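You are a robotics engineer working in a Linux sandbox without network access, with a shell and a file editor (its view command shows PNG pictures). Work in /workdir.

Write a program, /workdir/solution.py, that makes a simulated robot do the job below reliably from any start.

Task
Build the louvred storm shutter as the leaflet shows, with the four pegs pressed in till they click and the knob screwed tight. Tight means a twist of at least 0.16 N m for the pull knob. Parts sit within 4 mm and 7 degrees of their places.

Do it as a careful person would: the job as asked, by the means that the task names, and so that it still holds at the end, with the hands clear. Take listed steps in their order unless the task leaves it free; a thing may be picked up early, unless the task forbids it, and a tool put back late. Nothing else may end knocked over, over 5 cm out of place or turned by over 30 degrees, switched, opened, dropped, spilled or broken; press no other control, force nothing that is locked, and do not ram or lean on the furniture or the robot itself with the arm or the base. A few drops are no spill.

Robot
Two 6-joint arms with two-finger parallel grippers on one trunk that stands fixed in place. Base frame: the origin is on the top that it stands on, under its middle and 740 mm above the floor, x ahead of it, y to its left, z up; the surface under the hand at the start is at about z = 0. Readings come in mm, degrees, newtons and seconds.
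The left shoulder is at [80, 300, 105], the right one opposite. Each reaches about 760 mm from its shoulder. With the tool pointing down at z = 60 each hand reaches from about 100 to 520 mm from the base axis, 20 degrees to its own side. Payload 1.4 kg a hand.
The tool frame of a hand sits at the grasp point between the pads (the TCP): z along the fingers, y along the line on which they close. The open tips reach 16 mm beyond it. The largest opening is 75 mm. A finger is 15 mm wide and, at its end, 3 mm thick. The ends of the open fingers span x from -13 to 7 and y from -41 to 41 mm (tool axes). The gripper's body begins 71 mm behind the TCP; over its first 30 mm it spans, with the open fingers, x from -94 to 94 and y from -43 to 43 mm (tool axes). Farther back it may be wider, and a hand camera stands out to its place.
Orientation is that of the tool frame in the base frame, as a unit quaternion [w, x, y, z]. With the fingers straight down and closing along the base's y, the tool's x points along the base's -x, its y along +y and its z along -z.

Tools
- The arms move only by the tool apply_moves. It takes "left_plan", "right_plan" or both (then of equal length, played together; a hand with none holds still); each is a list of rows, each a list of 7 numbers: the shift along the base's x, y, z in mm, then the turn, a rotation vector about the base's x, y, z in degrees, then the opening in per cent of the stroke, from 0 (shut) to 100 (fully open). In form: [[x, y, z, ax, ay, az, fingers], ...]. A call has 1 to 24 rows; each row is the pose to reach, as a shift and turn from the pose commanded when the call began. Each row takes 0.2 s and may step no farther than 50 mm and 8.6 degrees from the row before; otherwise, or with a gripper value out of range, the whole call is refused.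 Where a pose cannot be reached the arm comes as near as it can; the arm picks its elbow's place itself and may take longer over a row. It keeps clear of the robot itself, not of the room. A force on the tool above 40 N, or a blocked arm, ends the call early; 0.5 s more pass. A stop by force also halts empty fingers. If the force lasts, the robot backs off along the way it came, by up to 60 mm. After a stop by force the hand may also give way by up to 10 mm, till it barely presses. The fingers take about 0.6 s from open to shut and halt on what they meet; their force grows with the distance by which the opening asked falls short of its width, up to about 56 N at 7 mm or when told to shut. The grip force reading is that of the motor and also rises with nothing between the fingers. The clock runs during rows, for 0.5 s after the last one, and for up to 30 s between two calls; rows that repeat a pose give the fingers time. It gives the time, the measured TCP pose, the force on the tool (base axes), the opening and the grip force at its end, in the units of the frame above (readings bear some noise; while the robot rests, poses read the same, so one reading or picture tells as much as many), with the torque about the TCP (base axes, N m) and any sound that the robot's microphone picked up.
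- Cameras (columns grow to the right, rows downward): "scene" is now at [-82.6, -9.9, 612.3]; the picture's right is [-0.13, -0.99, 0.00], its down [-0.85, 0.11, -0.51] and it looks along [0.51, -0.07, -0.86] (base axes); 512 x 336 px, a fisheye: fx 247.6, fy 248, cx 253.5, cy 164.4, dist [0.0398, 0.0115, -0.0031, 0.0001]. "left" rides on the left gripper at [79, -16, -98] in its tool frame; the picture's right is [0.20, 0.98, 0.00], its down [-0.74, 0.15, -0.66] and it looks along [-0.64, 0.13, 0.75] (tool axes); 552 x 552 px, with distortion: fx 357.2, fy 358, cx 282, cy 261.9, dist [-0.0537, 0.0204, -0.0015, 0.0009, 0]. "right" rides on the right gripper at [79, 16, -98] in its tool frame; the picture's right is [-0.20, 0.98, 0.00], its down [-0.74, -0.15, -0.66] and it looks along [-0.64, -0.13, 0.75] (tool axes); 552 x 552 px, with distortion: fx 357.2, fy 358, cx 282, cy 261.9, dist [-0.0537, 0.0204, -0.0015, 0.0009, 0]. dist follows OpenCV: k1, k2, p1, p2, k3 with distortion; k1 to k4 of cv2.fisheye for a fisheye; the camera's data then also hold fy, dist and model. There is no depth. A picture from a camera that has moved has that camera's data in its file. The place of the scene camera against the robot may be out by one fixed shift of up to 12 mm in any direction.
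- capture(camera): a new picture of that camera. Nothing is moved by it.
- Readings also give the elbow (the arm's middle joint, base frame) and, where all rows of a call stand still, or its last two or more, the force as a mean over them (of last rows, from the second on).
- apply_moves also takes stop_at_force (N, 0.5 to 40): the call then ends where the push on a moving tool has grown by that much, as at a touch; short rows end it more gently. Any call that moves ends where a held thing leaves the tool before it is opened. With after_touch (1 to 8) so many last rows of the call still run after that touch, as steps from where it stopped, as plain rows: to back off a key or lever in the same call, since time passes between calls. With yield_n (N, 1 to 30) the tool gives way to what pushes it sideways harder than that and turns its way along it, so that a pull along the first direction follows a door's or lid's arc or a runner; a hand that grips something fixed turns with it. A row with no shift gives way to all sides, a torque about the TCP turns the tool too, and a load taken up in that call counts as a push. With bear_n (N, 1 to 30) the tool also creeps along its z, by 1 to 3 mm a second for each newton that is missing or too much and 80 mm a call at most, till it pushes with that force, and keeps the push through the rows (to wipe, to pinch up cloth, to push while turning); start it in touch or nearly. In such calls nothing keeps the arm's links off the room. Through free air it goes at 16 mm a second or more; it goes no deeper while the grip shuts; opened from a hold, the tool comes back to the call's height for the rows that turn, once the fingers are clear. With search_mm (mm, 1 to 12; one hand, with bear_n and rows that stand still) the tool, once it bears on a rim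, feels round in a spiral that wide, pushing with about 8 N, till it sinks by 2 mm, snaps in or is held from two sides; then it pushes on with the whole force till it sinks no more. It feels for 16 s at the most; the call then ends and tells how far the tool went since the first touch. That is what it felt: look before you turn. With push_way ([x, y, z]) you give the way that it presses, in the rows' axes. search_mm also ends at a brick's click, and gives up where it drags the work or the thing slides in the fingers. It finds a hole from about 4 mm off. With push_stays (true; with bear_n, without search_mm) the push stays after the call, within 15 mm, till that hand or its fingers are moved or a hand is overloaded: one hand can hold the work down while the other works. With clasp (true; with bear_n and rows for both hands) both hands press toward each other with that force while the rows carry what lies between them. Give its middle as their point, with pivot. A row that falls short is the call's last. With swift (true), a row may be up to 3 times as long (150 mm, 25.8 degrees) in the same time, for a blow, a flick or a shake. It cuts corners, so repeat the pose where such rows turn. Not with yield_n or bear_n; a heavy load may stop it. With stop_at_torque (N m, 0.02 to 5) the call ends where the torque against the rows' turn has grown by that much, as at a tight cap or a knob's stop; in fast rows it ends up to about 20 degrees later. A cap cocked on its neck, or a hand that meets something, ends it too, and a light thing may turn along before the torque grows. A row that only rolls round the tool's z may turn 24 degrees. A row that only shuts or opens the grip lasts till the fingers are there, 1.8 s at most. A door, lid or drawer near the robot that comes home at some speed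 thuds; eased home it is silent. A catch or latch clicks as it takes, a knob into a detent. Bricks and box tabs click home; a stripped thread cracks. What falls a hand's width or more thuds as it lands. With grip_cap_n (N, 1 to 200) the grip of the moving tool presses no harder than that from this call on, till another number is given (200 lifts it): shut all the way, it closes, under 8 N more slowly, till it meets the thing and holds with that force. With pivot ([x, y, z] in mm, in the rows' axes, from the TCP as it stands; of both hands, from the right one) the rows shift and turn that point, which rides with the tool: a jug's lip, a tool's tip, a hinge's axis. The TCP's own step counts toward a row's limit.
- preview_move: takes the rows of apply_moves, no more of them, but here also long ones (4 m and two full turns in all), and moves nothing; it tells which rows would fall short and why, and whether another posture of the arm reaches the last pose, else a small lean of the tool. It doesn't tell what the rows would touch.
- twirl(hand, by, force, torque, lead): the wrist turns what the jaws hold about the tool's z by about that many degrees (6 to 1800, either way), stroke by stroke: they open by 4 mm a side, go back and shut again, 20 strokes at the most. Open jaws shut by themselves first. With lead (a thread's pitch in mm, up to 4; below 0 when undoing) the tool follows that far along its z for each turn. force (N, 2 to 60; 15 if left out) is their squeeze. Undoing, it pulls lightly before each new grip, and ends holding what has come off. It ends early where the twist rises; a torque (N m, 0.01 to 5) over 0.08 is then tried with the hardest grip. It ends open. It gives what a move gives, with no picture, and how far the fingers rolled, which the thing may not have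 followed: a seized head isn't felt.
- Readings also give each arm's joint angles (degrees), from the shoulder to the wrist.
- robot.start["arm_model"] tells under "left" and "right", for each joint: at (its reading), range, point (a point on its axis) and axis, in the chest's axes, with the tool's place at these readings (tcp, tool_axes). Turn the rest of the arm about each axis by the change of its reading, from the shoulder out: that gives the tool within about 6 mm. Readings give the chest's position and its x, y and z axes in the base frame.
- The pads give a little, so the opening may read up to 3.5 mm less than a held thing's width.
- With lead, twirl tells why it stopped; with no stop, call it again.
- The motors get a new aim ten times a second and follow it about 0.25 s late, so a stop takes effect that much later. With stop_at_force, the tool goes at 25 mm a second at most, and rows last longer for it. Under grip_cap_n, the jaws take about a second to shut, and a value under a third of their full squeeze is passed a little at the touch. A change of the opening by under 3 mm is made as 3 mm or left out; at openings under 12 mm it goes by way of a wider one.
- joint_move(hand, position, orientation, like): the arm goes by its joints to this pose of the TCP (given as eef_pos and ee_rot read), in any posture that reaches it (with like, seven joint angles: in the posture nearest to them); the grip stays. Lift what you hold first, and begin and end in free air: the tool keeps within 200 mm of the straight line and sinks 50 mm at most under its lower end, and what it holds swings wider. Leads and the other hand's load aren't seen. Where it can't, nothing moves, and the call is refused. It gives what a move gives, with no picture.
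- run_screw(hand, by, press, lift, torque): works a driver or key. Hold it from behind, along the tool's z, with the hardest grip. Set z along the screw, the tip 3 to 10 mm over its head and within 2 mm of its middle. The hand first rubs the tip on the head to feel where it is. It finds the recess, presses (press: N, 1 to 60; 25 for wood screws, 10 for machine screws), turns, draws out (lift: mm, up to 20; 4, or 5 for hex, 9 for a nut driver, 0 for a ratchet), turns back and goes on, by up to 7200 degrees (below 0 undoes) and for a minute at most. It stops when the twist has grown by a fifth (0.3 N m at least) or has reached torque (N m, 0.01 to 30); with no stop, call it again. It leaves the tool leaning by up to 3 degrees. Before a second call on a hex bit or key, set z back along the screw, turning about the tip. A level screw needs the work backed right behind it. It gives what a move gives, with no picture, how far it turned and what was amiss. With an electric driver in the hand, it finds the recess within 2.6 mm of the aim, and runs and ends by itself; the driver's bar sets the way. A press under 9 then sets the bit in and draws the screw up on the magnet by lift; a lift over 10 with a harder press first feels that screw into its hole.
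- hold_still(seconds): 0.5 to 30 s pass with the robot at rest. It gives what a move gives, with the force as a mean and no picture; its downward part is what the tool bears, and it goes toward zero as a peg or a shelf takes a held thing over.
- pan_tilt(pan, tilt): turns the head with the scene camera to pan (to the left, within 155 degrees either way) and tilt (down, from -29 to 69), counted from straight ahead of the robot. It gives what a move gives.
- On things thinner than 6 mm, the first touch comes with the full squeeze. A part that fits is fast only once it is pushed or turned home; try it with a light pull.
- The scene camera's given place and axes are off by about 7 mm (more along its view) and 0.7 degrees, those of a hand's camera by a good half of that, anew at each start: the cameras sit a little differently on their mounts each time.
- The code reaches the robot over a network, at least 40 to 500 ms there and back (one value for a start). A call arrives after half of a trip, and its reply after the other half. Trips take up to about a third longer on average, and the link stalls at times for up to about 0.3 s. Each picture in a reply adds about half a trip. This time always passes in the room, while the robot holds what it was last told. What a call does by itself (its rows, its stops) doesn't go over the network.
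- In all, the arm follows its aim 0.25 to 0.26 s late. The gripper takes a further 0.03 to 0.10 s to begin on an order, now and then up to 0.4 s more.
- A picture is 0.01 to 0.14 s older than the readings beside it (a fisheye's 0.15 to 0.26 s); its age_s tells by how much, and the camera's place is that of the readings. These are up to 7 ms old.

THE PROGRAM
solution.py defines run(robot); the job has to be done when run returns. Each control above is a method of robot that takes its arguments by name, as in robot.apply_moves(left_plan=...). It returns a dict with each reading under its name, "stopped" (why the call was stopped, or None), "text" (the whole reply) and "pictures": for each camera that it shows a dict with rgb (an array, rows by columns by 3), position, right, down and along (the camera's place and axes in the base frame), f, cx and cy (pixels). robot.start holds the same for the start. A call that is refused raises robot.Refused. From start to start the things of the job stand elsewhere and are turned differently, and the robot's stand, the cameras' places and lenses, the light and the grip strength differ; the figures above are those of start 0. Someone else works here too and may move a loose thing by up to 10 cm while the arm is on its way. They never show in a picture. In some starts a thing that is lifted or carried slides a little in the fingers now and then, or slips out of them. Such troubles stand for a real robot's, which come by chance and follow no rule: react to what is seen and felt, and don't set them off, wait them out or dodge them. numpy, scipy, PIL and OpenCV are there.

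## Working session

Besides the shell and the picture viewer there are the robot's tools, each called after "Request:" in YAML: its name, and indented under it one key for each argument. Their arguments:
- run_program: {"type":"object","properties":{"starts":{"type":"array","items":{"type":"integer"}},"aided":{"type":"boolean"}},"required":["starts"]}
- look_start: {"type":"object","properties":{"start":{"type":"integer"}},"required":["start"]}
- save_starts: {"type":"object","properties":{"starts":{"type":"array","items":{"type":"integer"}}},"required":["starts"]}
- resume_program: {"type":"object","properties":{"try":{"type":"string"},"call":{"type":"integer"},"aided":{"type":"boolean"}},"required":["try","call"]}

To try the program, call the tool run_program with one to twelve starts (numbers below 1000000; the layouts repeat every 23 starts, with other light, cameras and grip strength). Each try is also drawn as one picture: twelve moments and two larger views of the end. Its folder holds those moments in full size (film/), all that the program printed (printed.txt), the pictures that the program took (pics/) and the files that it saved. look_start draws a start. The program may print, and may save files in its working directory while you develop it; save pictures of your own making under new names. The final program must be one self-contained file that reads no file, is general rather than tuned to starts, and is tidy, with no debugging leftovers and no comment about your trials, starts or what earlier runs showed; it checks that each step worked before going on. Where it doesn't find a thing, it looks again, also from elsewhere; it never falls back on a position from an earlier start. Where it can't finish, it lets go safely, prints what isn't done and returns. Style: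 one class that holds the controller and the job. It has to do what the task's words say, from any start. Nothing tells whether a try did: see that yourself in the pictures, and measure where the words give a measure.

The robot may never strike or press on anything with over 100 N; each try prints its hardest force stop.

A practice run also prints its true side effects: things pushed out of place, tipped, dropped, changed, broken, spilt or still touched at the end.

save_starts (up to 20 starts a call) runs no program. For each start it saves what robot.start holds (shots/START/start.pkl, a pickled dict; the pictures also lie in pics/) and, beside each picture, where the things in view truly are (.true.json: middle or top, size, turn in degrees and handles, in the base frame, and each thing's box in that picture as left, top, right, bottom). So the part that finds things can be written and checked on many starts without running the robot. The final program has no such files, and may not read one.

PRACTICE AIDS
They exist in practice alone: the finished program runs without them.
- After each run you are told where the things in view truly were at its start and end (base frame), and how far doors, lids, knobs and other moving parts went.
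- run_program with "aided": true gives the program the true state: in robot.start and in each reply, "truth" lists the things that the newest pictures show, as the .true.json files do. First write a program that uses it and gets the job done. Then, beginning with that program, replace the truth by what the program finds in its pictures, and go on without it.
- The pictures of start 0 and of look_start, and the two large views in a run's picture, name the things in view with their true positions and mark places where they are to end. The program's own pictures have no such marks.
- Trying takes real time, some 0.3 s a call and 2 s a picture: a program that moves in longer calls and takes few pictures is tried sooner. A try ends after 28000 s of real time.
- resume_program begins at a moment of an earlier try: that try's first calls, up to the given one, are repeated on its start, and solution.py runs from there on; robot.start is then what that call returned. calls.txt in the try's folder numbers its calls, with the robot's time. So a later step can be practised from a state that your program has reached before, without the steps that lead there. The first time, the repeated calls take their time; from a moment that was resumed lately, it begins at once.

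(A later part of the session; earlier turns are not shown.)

```bash
cd /workdir/dev; cat p6_seeing.py
```

```text
    # ------------------------------------------------------------ measuring with the hands' cameras

    def gripper(self, arm):
        key = arm.hand, round(arm.width)
        if key not in self.grippers:
            self.grippers[key] = Shape("dark", gripper_solids(*key), 2.0)
        return self.grippers[key]

    def photograph(self, arm):
        data = self.robot.capture(camera=arm.hand)["pictures"][arm.hand]
        picture = Picture(data, arm.pose() @ arm.mount, self.balances.get(arm.hand))
        self.balances[arm.hand] = picture.balance
        return picture

    def find_mount(self, arm, picture):
        """Places the camera on its gripper by the fingers' outline, the camera's place being the better known."""
        mount = picture.pose = nominal_mount(arm.hand)
        lever = carried(-mount[:3, 3])
        doubt = lever @ spread(mount, 4, 0.3) @ lever.T
        starts = np.vstack([np.zeros(3), 6 * np.eye(3), -6 * np.eye(3)])
        fits = [picture.fit(self.gripper(arm), np.eye(4), doubt, reach=30, start=shift(s)) for s in starts]
        best = max(fits, key=lambda fit: fit.count)
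        best = picture.fit(self.gripper(arm), np.eye(4), doubt, reach=6, start=best.pose)
        arm.mount = inverse(best.pose) @ mount
        picture.pose = arm.pose() @ arm.mount
        return best.count > 80

    def screens(self, picture, thing):
        """The shapes and poses of whatever may hide a part of the thing."""
        eye, near = picture.pose[:3, 3], []
        sight = unit(thing.pose[:3, 3] - eye)
        for each in self.things:
            to = each.pose[:3, 3] - eye
            if (each is not thing and each.shape not in (TRUNK, WALL, HOLDER, REST) and (each.sure or each.shape is not BLOCK)
                    and length(cross(to, sight)) < each.shape.radius + thing.shape.radius):
                near.append((each.shape, each.pose))
        return near + [(self.gripper(arm), arm.pose()) for arm in self.arms]

    def best_fit(self, picture, thing, doubt, tries=16, start=None):
        """Fits the thing from its pose or a start and, while that is poor, from others that the doubt allows."""
        others, scale = self.screens(picture, thing), [1, 1, 1] + [thing.shape.radius / 80] * 3
        mm = math.sqrt(np.linalg.eigvalsh(doubt * np.outer(scale, scale))[-1])
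        pixels = mm * picture.K[0, 0] / length(thing.pose[:3, 3] - picture.pose[:3, 3])
        reach = min(max(2.5 * pixels, 7.0), 30.0)
        fit = picture.fit(thing.shape, thing.pose, doubt, others, reach if start is None else 6, start)
        for _ in range(min(int(pixels / 1.5), tries)):
            if fit.share > 0.8 and fit.count > thing.shape.enough:
                break
            start = nudged(thing.pose, self.random.multivariate_normal(np.zeros(6), doubt))
            fit = max(fit, picture.fit(thing.shape, thing.pose, doubt, others, reach, start), key=Fit.worth)
        return fit

    def measure(self, arm, picture, thing, doubt, share=0.55, start=None):
        """Fits the thing in a hand's picture, and divides the correction between it and the arm's errors.

        doubt is the covariance of the thing's own pose. Gives the fit, or None if the thing is not there.
        """
        slopes = arm.slopes(thing.pose[:3, 3]) * (thing is not arm.load)
        total, holders = slopes @ arm.doubt @ slopes.T + doubt, [each for each in self.arms if each.load is thing]
        fit = self.best_fit(picture, thing, total, start=start)
        if thing.shape in (SLAT, STRIP) and thing not in self.seated() and fit.ends < 0.6 and fit.share > 0.3:
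            along, others, slid = np.append(fit.pose[:3, 0], np.zeros(3)), self.screens(picture, thing), fit
            slack, least = np.outer(along, along) * 25 ** 2, (0.65, 0.8) if holders else (0.4, 0)
            for mm in sorted(range(-57, 58, 3) if fit.amiss > 4 else (-18, -9, 9, 18), key=abs):
                trial = picture.fit(thing.shape, thing.pose, total + slack, others, 5.9, nudged(fit.pose, along * mm))
                if trial.ends > max(fit.ends + 0.2, least[0]) and trial.share > least[1] and trial.worth() > slid.worth():
                    slid = trial
                if slid.ends > 0.8:
                    break
            if slid is not fit:
                fit, doubt, total = slid, doubt + slack, total + slack
        if fit.share < share or fit.count < thing.shape.enough / (2 if thing is arm.load else 1):
            return None
        seen = inverse(picture.pose) @ fit.pose
        for _ in range(2):
            pull = np.linalg.solve(total, gap(thing.pose, picture.pose @ seen))
            if thing is not self.frame:
                thing.pose, thing.sure = nudged(thing.pose, doubt @ pull), True
            for holder in holders:
                holder.hold = inverse(holder.pose()) @ thing.pose
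            arm.correct(-arm.doubt @ slopes.T @ pull)
            picture.pose = arm.pose() @ arm.mount
        gain = fit.evidence @ np.linalg.inv(np.eye(6) + total @ fit.evidence)
        arm.doubt -= arm.doubt @ slopes.T @ gain @ slopes @ arm.doubt
        arm.doubt = (arm.doubt + arm.doubt.T) / 2
        return fit

    def see_frame(self, arm, picture, share=0.55):
        return self.measure(arm, picture, self.frame, spread(self.frame.pose, 0.15, 0.04), share)

    def see_load(self, arm, picture):
        """Measures how the load sits in the fingers, between whose pads it can slide and turn."""
        T = arm.pose()
        lever = carried(arm.load.pose[:3, 3] - apply(T, PAD))
        for loose, share in ((1, 0.72), (4, 0.75), (1, 0.55), (4, 0.6)):
            doubt = spread(T, [2 * loose, 0.3, 2 * loose], [0.6 * loose ** 2, 2 * loose, 0.4])
            if self.measure(arm, picture, arm.load, lever @ doubt @ lever.T, share):
                return True
        return False

    def viewpoint(self, arm, points, distance, avoid=()):
        """Joint angles from which the hand's camera has a free view of the points, or None."""
        point = points.mean(0)
        camera = combined([shift(-Z * distance * far) for far in (0.7, 1.0, 1.3, 1.7)], fan(X, (-20, 0, 20)),
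                          turn(Y * 20) @ shift(-arm.mount[:3, 3]))
        tools = combined(shift(point), fan(Z, range(0, 360, 30)), fan(Y, (-5, -20, -35, -50, -65)), DOWN,
                         fan(Z, range(0, 360, 45)), camera)
        postures, cameras = arm.joints(tools, rough=True), tools @ arm.mount
        sights, local = point - cameras[:, :3, 3], (points - cameras[:, None, :3, 3]) @ cameras[:, :3, :3]
        far, outside = np.linalg.norm(sights, axis=1), np.abs(local[..., :2] / local[..., 2:] + [0, 0.35]) - [0.65, 0.3]
        costs = (4 * np.abs(far / distance - 1) + 4 * sights[:, 2] / far + np.linalg.norm(postures - arm.q, axis=1) / 100
                 + 10 * np.maximum(outside, 0).max((1, 2)) + 4 * np.abs(local[..., 0] / local[..., 2]).min(1))
        for used in avoid:
            costs += 3 * np.exp(-np.linalg.norm(postures - used, axis=1) / 50)
        usable, room = np.flatnonzero(joint_room(postures) > 8), self.room(arm)
        big = [thing for thing in self.things if thing.shape in (LEAFLET, TRUNK, FRAME)]
        for n in usable[np.argsort(costs[usable])][:200]:
            if (all(thing.shape.hit(thing.pose, point - sights[n], sights[n:n + 1] / far[n])[0][0] > far[n] - 3
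                    for thing in big) and room.clearance(postures[n], arm.width, arm.cargo()) > 35):
                return postures[n]
        return None

    def calibrate(self, arm):
        """Learns the camera's mount and the arm's errors from several views of the frame."""
        used, good, mounted = [], 0, False
        for distance in (300, 230, 260, 200, 330, 280, 240):
            goal = self.viewpoint(arm, self.frame.pose[None, :3, 3] + RAIL_TOP * Z, distance, used)
            if goal is None:
                continue
            used.append(goal)
            self.travel(arm, goal)
            picture = self.photograph(arm)
            mounted = mounted or self.find_mount(arm, picture)
            good += mounted and self.see_frame(arm, picture, max(0.8 - 0.05 * self.attempt, 0.5)) is not None
            if good == 3:
                return
        raise Setback(f"the {arm.hand} camera does not make out the frame")

    # ------------------------------------------------------------ finding things

    def all_of(self, kind):
        return [thing for thing in self.things if thing.shape is kind]

    def seated(self):
        return [seat.part for seat in self.seats]

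    def loose(self, kind):
        """The known parts of a kind that are neither in their seats nor in a hand."""
        taken = self.seated() + [arm.load for arm in self.arms]
        return [part for part in self.all_of(kind) if part not in taken]

    def forget(self, part):
        self.things.remove(part)
        self.mirages.append(part)

    def lose(self, part):
        """Forgets a part that has to be found again before any other of its kind is used."""
        self.forget(part)
        self.lost.add(part.shape)

    def on_frame(self, points):
        return (np.abs(apply(inverse(self.frame.pose), points)[..., :2]) < [120, 175]).all(-1)

    def plan_view(self, picture, colour, level):
        """A map of how surely the cells at this height show the colour where no known thing accounts for it."""
        cells, eye = MAP + level * Z, picture.pose[:3, 3]
        pixels = picture.project(cells)
        shown = picture.shows(pixels, 1) & self.bench & (np.linalg.norm(cells - eye, axis=2) < 3 * (eye[2] - level))
        view = np.where(shown, picture.sample(picture.mask(colour), pixels), np.float32(0.15))
        marked = (view > 0.2) & (colour != "wood")
        balls = np.vstack([arm.balls(arm.q, arm.width)[0 if picture.fisheye else TOOL_BALLS:] for arm in self.arms])
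        points, centres = cells[marked], balls[:, :3] - eye
        ahead = (points - eye) @ centres.T / np.linalg.norm(points - eye, axis=1)[:, None]
        covered = ((ahead > 0) & ((centres ** 2).sum(1) - ahead ** 2 < (balls[:, 3] + 3) ** 2)).any(1)
        for thing in self.things:
            if thing.shape in (LEAFLET, TRUNK):
                covered |= picture.hidden(points, [(thing.shape, thing.pose)], 0, 12 if thing.shape is LEAFLET else 35)
            elif thing.shape.colour == colour:
                covered |= picture.hidden(points, [(thing.shape, thing.pose)], -200, 4)
        view[marked] *= ~covered
        return view

    def matches(self, view, kind, rest):
        """For each cell of the map: how well the kind's outline fits there at best, and at which heading."""
        scores, headings = np.zeros_like(view), np.zeros_like(view)
        x, y, wide, high = cv2.boundingRect(cv2.erode((view > 0.4).astype(np.uint8), np.ones((2, 2))))
        border = int(kind.radius / CELL / 2) + 10
        window = np.s_[max(y - border, 0):y + high + border, max(x - border, 0):x + wide + border]
        for yaw in np.arange(-90, 270 if kind is PEG else 90, max(2.5, 400 / kind.radius)) if wide else ():
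            score = cv2.filter2D(view[window], -1, kind.footprint(turn(Z * yaw) @ rest, CELL))
            headings[window][score > scores[window]] = yaw
            scores[window] = np.maximum(scores[window], score)
        return scores, headings

    def make_out(self, arm, picture, kind, place):
        """The part that a hand's picture shows at a place on the map, on the bench or on something; or None."""
        eye, spot, trials = picture.pose[:3, 3], place[:3, 3], []
        rise, room = (eye - spot) / (eye[2] - spot[2]), Room(None, self.things)
        variants, perches = fan(Z, range(0, 360, 60 if kind is KNOB else 360)), [(0, 0), (14, 0), (RAIL_TOP, 0)]
        if not kind.round:
            variants = [shift(X * mm) for mm in (0, -10, 10, -22, 22)]
            perches += [(lift, side * math.degrees(lift / kind.radius)) for lift in (6, RAIL_TOP / 2) for side in (1, -1)]
        for variant, (lift, tilt), rest in itertools.product(variants, perches, kind.rests):
            pose = place @ variant @ turn(Y * tilt) @ rest
            pose[:3, 3] += rise * (rest[2, 3] + lift - spot[2]) - Z * rest[2, 3]
            thing = Thing(kind, pose)
            doubt = thing.doubt(4) if kind.round else thing.doubt(7) + spread(pose, 0, [10 * bool(tilt), 0, 0])
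            doubt[:3, :3] += np.outer(rise, rise) * (8 if lift else 1) ** 2
            fit = self.best_fit(picture, thing, doubt, 3)
            afloat = lift > 0 and room.distances(apply(fit.pose, kind.points)).min() > 6
            worth = fit.worth() * (1 + fit.ends) * (1 - 0.08 * (lift > 0) - (0.4 if kind.round else 0.1) * afloat)
            trials.append((worth * (fit.count > 2.5 * kind.enough), len(trials), thing, doubt, fit))
            if min(fit.share, fit.ends) > 0.88 and trials[-1][0]:
                break
        worth, _, thing, doubt, fit = max(trials)
        fit = worth and fit.share > 0.55 and self.measure(arm, picture, thing, doubt, start=fit.pose)
        if not fit:
            return None
        thing.ground()
        whole = picture.shows(picture.project(thing.bounds())).all()
        thing.shaky = not kind.round and not (whole and fit.share > 0.75 and fit.ends > 0.6)
        return thing

    def count_rack(self, arm, picture):
        """Adds the missing slats that a close picture shows standing in the rack."""
        def missing(slat):
            known = [np.abs(apply(inverse(slat.pose), each.pose[:3, 3])) for each in self.all_of(SLAT)]
            return len(known) < SLAT.count and not any((offset < [60, 15, 25]).all() for offset in known)

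        for slat in [Thing(SLAT, slot) for slot in self.slots]:
            if missing(slat) and self.measure(arm, picture, slat, slat.doubt(3), 0.6) and missing(slat):
                self.things.append(slat)

    def spot(self, picture, kind, arm=None):
        """Adds the missing things of a kind that a picture shows: roughly, or closely in one from the arm."""
        if kind is SLAT:
            self.count_rack(arm, picture)
        if len(self.all_of(kind)) == kind.count:
            return
        rest = kind.rests[0]
        corners = apply(rest, kind.corners)
        level = rest[2, 3] if kind in PARTS else corners[:, 2].max()
        scores, headings = self.matches(self.plan_view(picture, "bright" if kind is RACK else kind.colour, level), kind, rest)
        if kind is PEG and not arm:
            scores[self.on_frame(MAP)] *= 0.5
        for mirage in self.mirages:
            if mirage.shape is kind and not arm:
                scores[np.linalg.norm(MAP - mirage.pose[:3, 3], axis=2) < 30] *= 0.6
        for _ in range(kind.count + 3):
            cell = np.unravel_index(scores.argmax(), scores.shape)
            if scores[cell] < 0.27 or len(self.all_of(kind)) == kind.count:
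                return
            place = shift(MAP[cell]) @ turn(Z * headings[cell])
            thing = self.make_out(arm, picture, kind, shift(level * Z) @ place) if arm else Thing(kind, place @ rest)
            local, margin = apply(inverse(place), MAP)[..., :2], 8 if arm else 20
            if thing is None:
                scores[np.linalg.norm(local, axis=2) < 4 + kind.radius / 6] = 0
            else:
                thing.score = scores[cell]
                scores[((local > corners.min(0)[:2] - margin) & (local < corners.max(0)[:2] + margin)).all(2)] = 0
                self.things.append(thing)

    def spot_again(self, arm, picture, part):
        """Looks all over a close picture for a part that is not where it was thought to be; gives whether it is in it."""
        self.things.remove(part)
        known, part.sure = len(self.things), False
        self.spot(picture, part.shape, arm)
        found = self.things[known:]
        for each in found:
            each.shaky &= length(each.pose[:3, 3] - part.pose[:3, 3]) > 20
        self.things += [] if found else [part]
        return bool(found)

    def overview(self):
        """A picture of the whole bench from the scene camera, with the arms raised out of its way."""
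        pan, azimuth = next(self.outlooks)
        for arm in self.arms:
            if self.frame is None:
                self.follow(arm, [arm.q - [0, 20 * (arm.q[1] > 0), 0, 0, 0, 0], RAISED])
            else:
                self.travel(arm, np.append(azimuth, RAISED[1:]))
        self.robot.pan_tilt(pan=pan, tilt=56)
        self.robot.hold_still(seconds=0.5)
        data = self.robot.capture(camera="scene")["pictures"]["scene"]
        return Picture(data, pose_of(data["position"], data["right"], data["along"]))

    def find_room(self, picture):
        """Finds the bench's ends, with the wall at the right one, and the leaflet that stands at its back."""
        self.things, self.bench = self.things[:1], np.ones_like(self.bench)
        wood = self.plan_view(picture, "wood", 0)[(MAP[:, 0, 0] > 150) & (MAP[:, 0, 0] < 600)].mean(0)
        ends = MAP[0, np.convolve(wood > 0.5, np.ones(9), "same") > 4, 1]
        if len(ends) < 2:
            raise Setback("the bench is not to be seen")
        self.bench = (MAP[..., 1] > ends[0] + 10) & (MAP[..., 1] < ends[-1] - 10)
        self.bench &= Room(None, self.things).distances(MAP.reshape(-1, 3)).reshape(self.bench.shape) > 10
        self.things.append(Thing(WALL, shift(ends[0] * Y)))
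        white = (self.plan_view(picture, "white", 0) > 0.5) & (MAP[..., 0] > 380)
        white = cv2.morphologyEx(white.astype(np.uint8), cv2.MORPH_OPEN, np.ones((5, 5)))
        hulls = [cv2.convexHull(each) for each in cv2.findContours(white, cv2.RETR_EXTERNAL, cv2.CHAIN_APPROX_NONE)[0]]
        if hulls:
            columns, rows = cv2.approxPolyDP(max(hulls, key=cv2.contourArea), 5, True)[:, 0].T
            corners = MAP[rows, columns]
            a, b = max(zip(corners, np.roll(corners, -1, 0)), key=lambda edge: edge[1][1] - edge[0][1])
            if length(b - a) > 250:
                self.things.append(Thing(LEAFLET, pose_of((a + b) / 2, a - b, Z) @ turn(X * -30)))

    def find_frame(self, picture):
        """Places the frame on the bench, and gives by how much the camera has it too high."""
        self.spot(picture, FRAME)
        for frame in self.all_of(FRAME):
            rise = unit(picture.pose[:3, 3] - frame.pose[:3, 3])
            doubt = spread(frame.pose, 6, [0.5, 0.5, 3])
            doubt[:3, :3] += np.outer(rise, rise) * 15 ** 2
            fit = self.best_fit(picture, frame, doubt)
            if fit.share > 0.4:
                self.frame, frame.pose = frame, pose_of(fit.pose[:3, 3] * [1, 1, 0], fit.pose[:3, 0], Z)
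                self.things += [Thing(BATTENS, frame.pose), Thing(STUD, frame.pose)]
                return fit.pose[2, 3]
        raise Setback("the frame is not to be seen")

    def survey(self):
        """Finds the room, the frame and whatever else the scene camera shows."""
        picture = self.overview()
        if self.frame is None:
            self.find_room(picture)
            self.scene_error = self.find_frame(picture)
        picture.pose[2, 3] -= self.scene_error
        for kind in (STRIP, PEG, KNOB) + (() if self.slots else (RACK,)):
            self.spot(picture, kind)
        for kind in (BLOCK, REST):
            known = self.all_of(kind)
            self.things = [thing for thing in self.things if thing.shape is not kind]
            self.spot(picture, kind)
            if known and (known[0].sure or all(thing.score < known[0].score for thing in self.all_of(kind))):
                self.things = [thing for thing in self.things if thing.shape is not kind] + known

    def unpack(self, rack):
        """Takes note of the single slats in the rack and of their holder."""
        self.things.remove(rack)
        self.slots = [rack.pose @ slot for slot in RACK_SLOTS]
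        self.things += [Thing(HOLDER, rack.pose)] + [Thing(SLAT, slot) for slot in self.slots]

    def face(self, points, distance):
        """Points a free hand's camera at the points, from a fresh side; gives that arm, or None."""
        for arm in sorted(self.arms, key=lambda arm: length(points.mean(0) - arm_base(arm.hand))):
            goal = None if arm.load else self.viewpoint(arm, points, distance, arm.views[-2:])
            if goal is not None:
                arm.views.append(goal)
                self.travel(arm, goal)
                return arm
        return None

    def look_at(self, point, distance, target=None):
        """Looks at a point with a free hand's camera, and brings the things round it up to date."""
        arm = self.face(target.bounds() if target else point[None], distance)
        if arm is None:
            return
        picture = self.photograph(arm)
        self.see_frame(arm, picture)
        for thing in [thing for kind in (RACK, *PARTS, BLOCK, REST) for thing in self.loose(kind)]:
            middle = thing.pose[None, :3, 3]
            plain = (picture.shows(picture.project(middle), 60)[0] and length(middle - point) < 200
                     and not picture.hidden(middle + 5 * Z, self.screens(picture, thing), 12, 3)[0])
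            if thing is target or plain and (thing.shape.round or thing.shape in (BLOCK, REST)):
                vague = thing.shape in (STRIP, PEG, KNOB) and not thing.sure
                if not vague and self.measure(arm, picture, thing, thing.doubt(3 if thing.sure else 8)):
                    if thing.shape is RACK:
                        self.unpack(thing)
                elif thing.shape not in (BLOCK, REST):
                    self.forget(thing)
        for kind in PARTS if self.slots else PARTS[1:]:
            self.spot(picture, kind, arm)

    def seek(self, kind):
        """Looks for a missing part: where one was last, then from above, then close up all over the bench."""
        known = len(self.loose(kind))
        points = [point + 10 * Z for point in MAP[60:380:95, 50::100][self.bench[60:380:95, 50::100]]]
        last = next((part for part in reversed(self.mirages) if part.shape is kind), self.frame)
        near = last.pose[:3, 3] * [1, 1, 0] + 10 * Z
        for point in [near, None, near + RAIL_TOP * Z, *sorted(points, key=lambda point: length(point - near))]:
            if point is None:
                self.survey()
            else:
                self.look_at(point, 280)
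            if len(self.loose(kind)) > known:
                return
        raise Setback(f"a {kind.name} is nowhere to be seen")
```

```bash
cd /workdir/dev; cat p7_job.py
```

```text
    # ------------------------------------------------------------ planning how a part gets to its seat

    def tools_at(self, place, grasp):
        """The tool poses for a grasp at a place; a round part is only ever held with level jaws."""
        tools = place.poses @ grasp.pose
        return tools[np.abs(tools[:, 2, 1]) < 0.13] if place.kind.round else tools

    def best_tool(self, arm, room, place, grasp):
        """The easiest tool pose for a grasp at a place: (effort, pose)."""
        tools, best = self.tools_at(place, grasp), (math.inf, None)
        awkward = self.ease(arm, tools)
        for n in np.argsort(awkward):
            if awkward[n] >= best[0]:
                break
            T = tools[n]
            if isinstance(place, Seat):
                effort = self.effort(arm, room, T, [place.away(T)], grasp.width + 6)
            else:
                effort = self.effort(arm, room, T, [place.away(T), -55 * T[:3, 2]], grasp.opening)
            best = min(best, (effort, T), key=lambda option: option[0])
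        return best

    def tool_for(self, arm, part, place, grasp):
        T = self.best_tool(arm, self.room(arm, [part]), place, grasp)[1]
        if T is None:
            raise Setback(f"the {arm.hand} hand has no room at the {part.shape.name}")
        return T

    def free_places(self, part, count, drop=1):
        """Places picked at random where the part can be let go just over the bench, well apart from everything."""
        kind, places = part.shape, []
        room = Room(None, [thing for thing in self.things if thing is not part])
        outline = kind.points[::1 + len(kind.points) // 40]
        for _ in range(15 * count):
            row, column = self.random.integers([100, 0], [330, MAP.shape[1]])
            rest = kind.rests[self.random.integers(2) if kind is STRIP else 0]
            pose = shift(MAP[row, column] + drop * Z) @ turn(Z * self.random.uniform(0, 360)) @ rest
            reach = min(length(pose[:3, 3] - arm_base(hand)) for hand in HANDS)
            if (250 < reach < 480 and length(pose[:3, 3]) > 200 and apply(pose, outline)[:, 0].max() < 620
                    and self.bench[row, np.clip(column + np.array([-90, 90]), 0, MAP.shape[1] - 1)].all()
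                    and room.distances(apply(pose, outline)).min() > 35):
                places.append(Place(kind, pose))
                if len(places) == count:
                    break
        return places

    def meeting(self, kind, giver, given, taker, taken):
        """How one hand can offer its part to the other: (effort, the giver's tool pose, the taker's grasp)."""
        random, options = np.random.default_rng(1), []
        offers = random_turns(3000, random)
        offers[:, :3, 3] = random.uniform([200, -130, 140], [400, 130, 220], (3000, 3))
        slack = np.minimum(*(joint_room(giver.joints(offers @ shift(-back * Z), rough=True)) for back in (0, 50)))
        offers, slack = offers[slack > 10], slack[slack > 10]
        fingers = tool_balls(giver.hand, given.opening, given.pose)
        for pose in kind.turns @ taken.pose:
            if between(fingers, tool_balls(taker.hand, taken.opening + 6, pose)) > 22:
                tools = offers @ inverse(given.pose) @ pose
                both = np.minimum.reduce([slack] + [joint_room(taker.joints(tools @ shift(-back * Z), rough=True))
                                                    for back in (0, 60)])
                options += [(20 / both[n], offers[n], tools[n], pose) for n in np.flatnonzero(both > 10)]
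        rooms = [self.room(arm, self.loose(kind)) for arm in (giver, taker)]
        for effort, offer, tool, pose in sorted(options, key=lambda option: option[0])[:40]:
            giving, taking = giver.joints(offer, rough=True), taker.joints(tool, rough=True)
            if (rooms[0].clearance(giving, given.width, (kind, inverse(given.pose))) > 35
                    and rooms[1].clearance(taking, taken.opening) > 35
                    and between(giver.balls(giving, given.opening), taker.balls(taking, taken.opening + 6)) > 20):
                return effort, offer, Grasp(pose, taken.width, taken.cost, taken.final)
        return math.inf, None, None

    def plan(self, part, seat, relays, drop):
        """The cheapest chain of holds (arm, grasp) and places from where the part is to its seat: (cost, chain)."""
        kind = part.shape
        holder = next((arm for arm in self.arms if arm.load is part), None)
        places = [Place(kind, part.pose), seat, *self.free_places(part, relays, drop)]
        holds = [(holder, Grasp(inverse(holder.hold), holder.grasp.width, 0, holder.grasp.final))] if holder else []
        holds += itertools.product(self.arms, kind.grasps)
        nodes, rooms = places + holds, {arm: self.room(arm, [part]) for arm in self.arms}
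        poses, spots = np.array([place.poses for place in places]), np.array([place.pose[:3, 3] for place in places])
        detours = (cdist(spots, spots[:2]).sum(1) - length(spots[1] - spots[0])) / 500
        costs = np.full((len(nodes), len(nodes)), np.inf)
        for n, (arm, grasp) in enumerate(holds, len(places)):
            tools = poses @ grasp.pose
            usable = (tools[..., 2, 2] < 0) & ((np.abs(tools[..., 2, 1]) < 0.13) | (not kind.round))
            awkward = np.full(usable.shape, np.inf)
            awkward[usable] = self.ease(arm, tools[usable])
            costs[:len(places), n] = awkward.min(1) + grasp.cost
            costs[n, :len(places)] = awkward.min(1) + detours + 3
            costs[n, 1] = awkward[1].min() if grasp.final else np.inf
            for m, (taker, taken) in enumerate(holds, len(places)):
                if taker is not arm and not kind.round:
                    costs[n, m] = 5 + taken.cost + 6 * (kind is STRIP and taken.final)
        if holder:
            costs[0], costs[:, len(places)] = np.inf, np.inf
            costs[0, len(places)] = 0.01

        def checked_cost(a, b):
            if min(a, b) >= len(places):
                return costs[a, b] + self.meeting(kind, *nodes[a], *nodes[b])[0]
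            if a == 0 and holder:
                return costs[a, b]
            place, (arm, grasp) = nodes[min(a, b)], nodes[max(a, b)]
            effort = self.best_tool(arm, rooms[arm], place, grasp)[0]
            return effort + (grasp.cost if a < b else 0 if place is seat else detours[b] + 3)

        path = cheapest_path(costs, checked_cost, 500)
        if path is None:
            return math.inf, []
        return sum(costs[edge] for edge in zip(path, path[1:])), [nodes[n] for n in path]

    def best_plan(self, parts, seat):
        """The part that gets to the seat most easily, and its chain; places on the bench are tried if need be."""
        options = []
        for relays, drop in ((0, 1), (120, 1), (400, 1), (400, 8)):
            options += [(*self.plan(part, seat, relays, drop), part) for part in parts]
            cost, chain, part = min(options, key=lambda option: option[0])
            if cost < (math.inf if relays else 12 if seat.kind is SLAT else 7):
                return part, chain
        for part in parts:
            part.sure = False
        if seat.kind.round and parts[0] in self.loose(seat.kind):
            self.nudge(parts[self.random.integers(len(parts))])
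        if len(self.all_of(seat.kind)) < seat.kind.count:
            self.lost.add(seat.kind)
        raise Setback(f"no hand can bring a {seat.kind.name} to its seat")

    # ------------------------------------------------------------ taking, passing on and putting down

    def close_on(self, arm, part, grasp):
        """Shuts the fingers on the part, which comes to lie square between the pads."""
        self.grip(arm, 0)
        if not grasp.width - 4.5 < arm.width < grasp.width + 3:
            print('  closed to', arm.width)
            self.grip(arm, grasp.opening)
            part.sure = False
            raise Setback(f"the {arm.hand} hand missed the {part.shape.name}")
        hold = inverse(arm.pose()) @ part.pose
        hold = max(hold @ part.shape.turns, key=lambda T: np.trace(T[:3, :3] @ grasp.pose[:3, :3]))
        across = hold[:3, :3] @ grasp.pose[:3, 1].round()
        if arm.width < np.ptp(part.shape.corners @ grasp.pose[:3, 1].round()) + 0.8:
            hold = shift(PAD) @ turn(np.degrees(cross(across, Y))) @ shift(-PAD) @ hold
        hold[1, 3] = inverse(grasp.pose)[1, 3]
        arm.load, arm.hold, arm.grasp = part, hold, grasp
        arm.carry()

    def let_go(self, arm, opening):
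        arm.load = None
        self.grip(arm, opening)

    def reach_for(self, arm, part, T, together=False):
        """Brings the open fingers round the part; their pose T follows it as it is seen from ever nearer."""
        self.travel(arm, arm.joints(T @ shift(-60 * Z)), together)
        for mm, standoff, pace in ((3, 25, 0.6), (1, 0, 0.3)):
            before, picture = part.pose, self.photograph(arm)
            seen = self.measure(arm, picture, part, part.doubt(mm), 0.7 if together else 0.55)
            if seen and standoff and self.fussy and part.shape is STRIP and seen.ends < 0.35 and seen.amiss > 12:
                seen = None
            if together and not part.sure:
                raise Setback(f"neither hand's camera makes out the {part.shape.name}")
            if not (seen or together or part.shape.round and not standoff):
                if not self.spot_again(arm, picture, part):
                    arm.barred.append(arm.joints(T))
                raise Setback(f"the {part.shape.name} is not where it was")
            step = gap(before, part.pose) * ([1, 1, 1, 0, 0, 1] if part.shape.round else 1)
            T = nudged(before, step) @ inverse(before) @ T
            self.glide(arm, T @ shift(-standoff * Z), pace)
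        if length(gap(arm.pose(), T)[:3]) < 12:
            self.settle(arm, T, 1.0)
        if length(gap(arm.pose(), T)[:3]) > 5:
            arm.barred.append(arm.q)
            part.sure = False
            raise Setback(f"something is in the way of the {arm.hand} hand")

    def pick(self, arm, part, grasp):
        place = Place(part.shape, part.pose)
        part.pose, arm.opening = place.pose, grasp.opening
        self.reach_for(arm, part, self.tool_for(arm, part, place, grasp))
        self.close_on(arm, part, grasp)
        self.rise(arm, place.away(arm.pose()))
        self.see_load(arm, self.photograph(arm))

    def put_down(self, arm, place):
        part, grasp = arm.load, Grasp(inverse(arm.hold), arm.grasp.width)
        T = self.tool_for(arm, part, place, grasp)
        goal = T @ arm.hold
        self.travel(arm, arm.joints(shift(0.7 * place.away(T)) @ T))
        self.see_load(arm, self.photograph(arm))
        T = goal @ inverse(arm.hold)
        T[2, 3] -= min(apply(T, TIP_CORNERS)[:, 2].min(), 0) + 1
        self.glide(arm, T, 0.25, free=False)
        self.let_go(arm, grasp.opening)
        part.pose, part.sure = shift(-Z * part.lowest()) @ part.pose, False
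        self.glide(arm, arm.pose() @ shift(-55 * Z), 0.5)
        self.measure(arm, self.photograph(arm), part, part.doubt(3), 0.7)
        part.ground()

    def set_aside(self, arm):
        """Lets go of the load just over a free spot of the bench, as near to lying as the hand can hold it."""
        part, room, poses = arm.load, self.room(arm), random_turns(6000, self.random)
        poses[:, :3, 3] = self.random.choice([place.pose[:3, 3] for place in self.free_places(part, 60)], len(poses))
        poses[:, 2, 3] = 4 - (poses[:, 2, :3] @ part.shape.corners.T).min(1)
        tools = poses @ inverse(arm.hold)
        for T in tools[np.argsort(poses[:, 2, 3] + self.ease(arm, tools))[:200]]:
            if (self.effort(arm, room, T, [60 * Z], arm.grasp.opening) < 5
                    and room.clearance(arm.joints(T), arm.width, arm.cargo()) > 2):
                self.travel(arm, arm.joints(shift(60 * Z) @ T))
                self.glide(arm, T, free=False)
                self.let_go(arm, arm.grasp.opening)
                self.lose(part)
                self.rise(arm, 60 * Z)
                return

    def nudge(self, part):
        """Pushes a small part that no hand can take a little way, with shut fingertips, to where there is more room."""
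        spot, options = part.pose[:3, 3] * [1, 1, 0], []
        tips = combined(fan(Z, range(0, 360, 30)), fan(Y, (0, -15, -30, -45)), DOWN, fan(Z, range(0, 360, 45)), shift(-15 * Z))
        tips[:, 2, 3] = 2 - (tips[:, 2, :3] @ TIP_CORNERS.T).min(1)
        for arm, way in itertools.product(self.arms, fan(Z, range(0, 360, 30))[:, :3, 0]):
            behind = 12 + np.argmax(Room(None, [part]).distances(spot + 6 * Z - np.outer(range(12, 70), way)) > 11)
            space = self.room(arm, [part]).distances(spot + 10 * Z + np.outer([30, 60, 90], way)).min()
            tools = shift(spot - behind * way) @ tips
            gain = way @ unit(np.clip(spot, [330, -450, 0], [331, 450, 0]) - spot + 0.1)
            costs = self.ease(arm, tools) - 2 * np.abs(tools[:, :3, 1] @ way) + 150 / max(space, 1) - 4 * gain
            options += [(costs[n], arm, tools[n], (behind + 45) * way) for n in np.argsort(costs)[:60]
                        if costs[n] < 20 and gain > -0.2]
        for _, arm, T, push in sorted(options, key=lambda option: option[0]):
            if (self.effort(arm, self.room(arm), T, [50 * Z], 0) < 15
                    and self.effort(arm, self.room(arm, [part]), shift(push) @ T, [50 * Z, -push / 2], 0) < 15):
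                arm.opening = 30
                self.travel(arm, arm.joints(shift(50 * Z) @ T))
                self.measure(arm, self.photograph(arm), part, part.doubt(3))
                arm.opening, T = 0, shift(part.pose[:3, 3] * [1, 1, 0] - spot) @ T
                for goal in (shift(25 * Z) @ T, T, shift(push) @ T, shift(push + 50 * Z) @ T):
                    self.glide(arm, goal, 0.15, free=False)
                part.pose = shift(45 * unit(push)) @ part.pose
                self.lose(part)
                return

    def hand_over(self, giver, taken):
        taker, part = self.other(giver), giver.load
        given = Grasp(inverse(giver.hold), giver.grasp.width)
        _, offer, taken = self.meeting(part.shape, giver, given, taker, taken)
        if offer is None:
            raise Setback("the hands cannot meet")
        self.travel(giver, giver.joints(offer))
        self.grip(giver, 0)
        part.sure = self.see_load(giver, self.photograph(giver)) or not self.fussy
        taker.opening = taken.opening + 6
        self.reach_for(taker, part, part.pose @ taken.pose, together=True)
        self.close_on(taker, part, taken)
        self.let_go(giver, given.opening + 2)
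        self.glide(giver, giver.pose() @ shift(-50 * Z), 0.6)
        self.see_load(taker, self.photograph(taker))

    def candidates(self, kind):
        """Loose parts of a kind that a hand's camera has seen closely; it looks for one if there is none."""
        for look in range(kind.count + 7):
            if kind is SLAT and not self.slots:
                racks = self.all_of(RACK)
                self.look_at(racks[0].pose[:3, 3] + 40 * Z, 280, racks[0]) if racks else self.survey()
                continue
            parts = [part for part in self.loose(kind) if self.on_frame(part.pose[:3, 3])] or self.loose(kind)
            parts = sorted(parts, key=lambda part: (part.lowest() > 3, part.pose[1, 3]))[:1 if kind is SLAT else None]
            unsure = [part for part in parts if not part.sure or part.shaky and self.attempt % 5 and look < 4]
            if not parts or kind in self.lost:
                self.lost.discard(kind)
                self.seek(kind)
            elif unsure:
                unsure[0].sure = unsure[0].shaky = False
                self.look_at(unsure[0].pose[:3, 3], 200 if kind.round else 290, unsure[0])
                if unsure[0] in self.things and not unsure[0].sure:
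                    self.forget(unsure[0])
            else:
                return parts
        raise Setback(f"no {kind.name} is to be made out")

    def fetch(self, seat):
        """Gets a part for the seat into a hand that can put it there: (arm, the part's pose on letting go)."""
        for _ in range(8):
            holder = next((arm for arm in self.arms if arm.load), None)
            part, chain = self.best_plan([holder.load] if holder else self.candidates(seat.kind), seat)
            if not holder:
                self.pick(chain[1][0], part, chain[1][1])
            elif chain[2] is seat:
                return holder, self.tool_for(holder, part, seat, chain[1][1]) @ holder.hold
            elif isinstance(chain[2], Place):
                self.put_down(holder, chain[2])
            else:
                self.hand_over(holder, chain[2][1])
        raise Setback(f"the {seat.kind.name} does not come to hand as it should")
```

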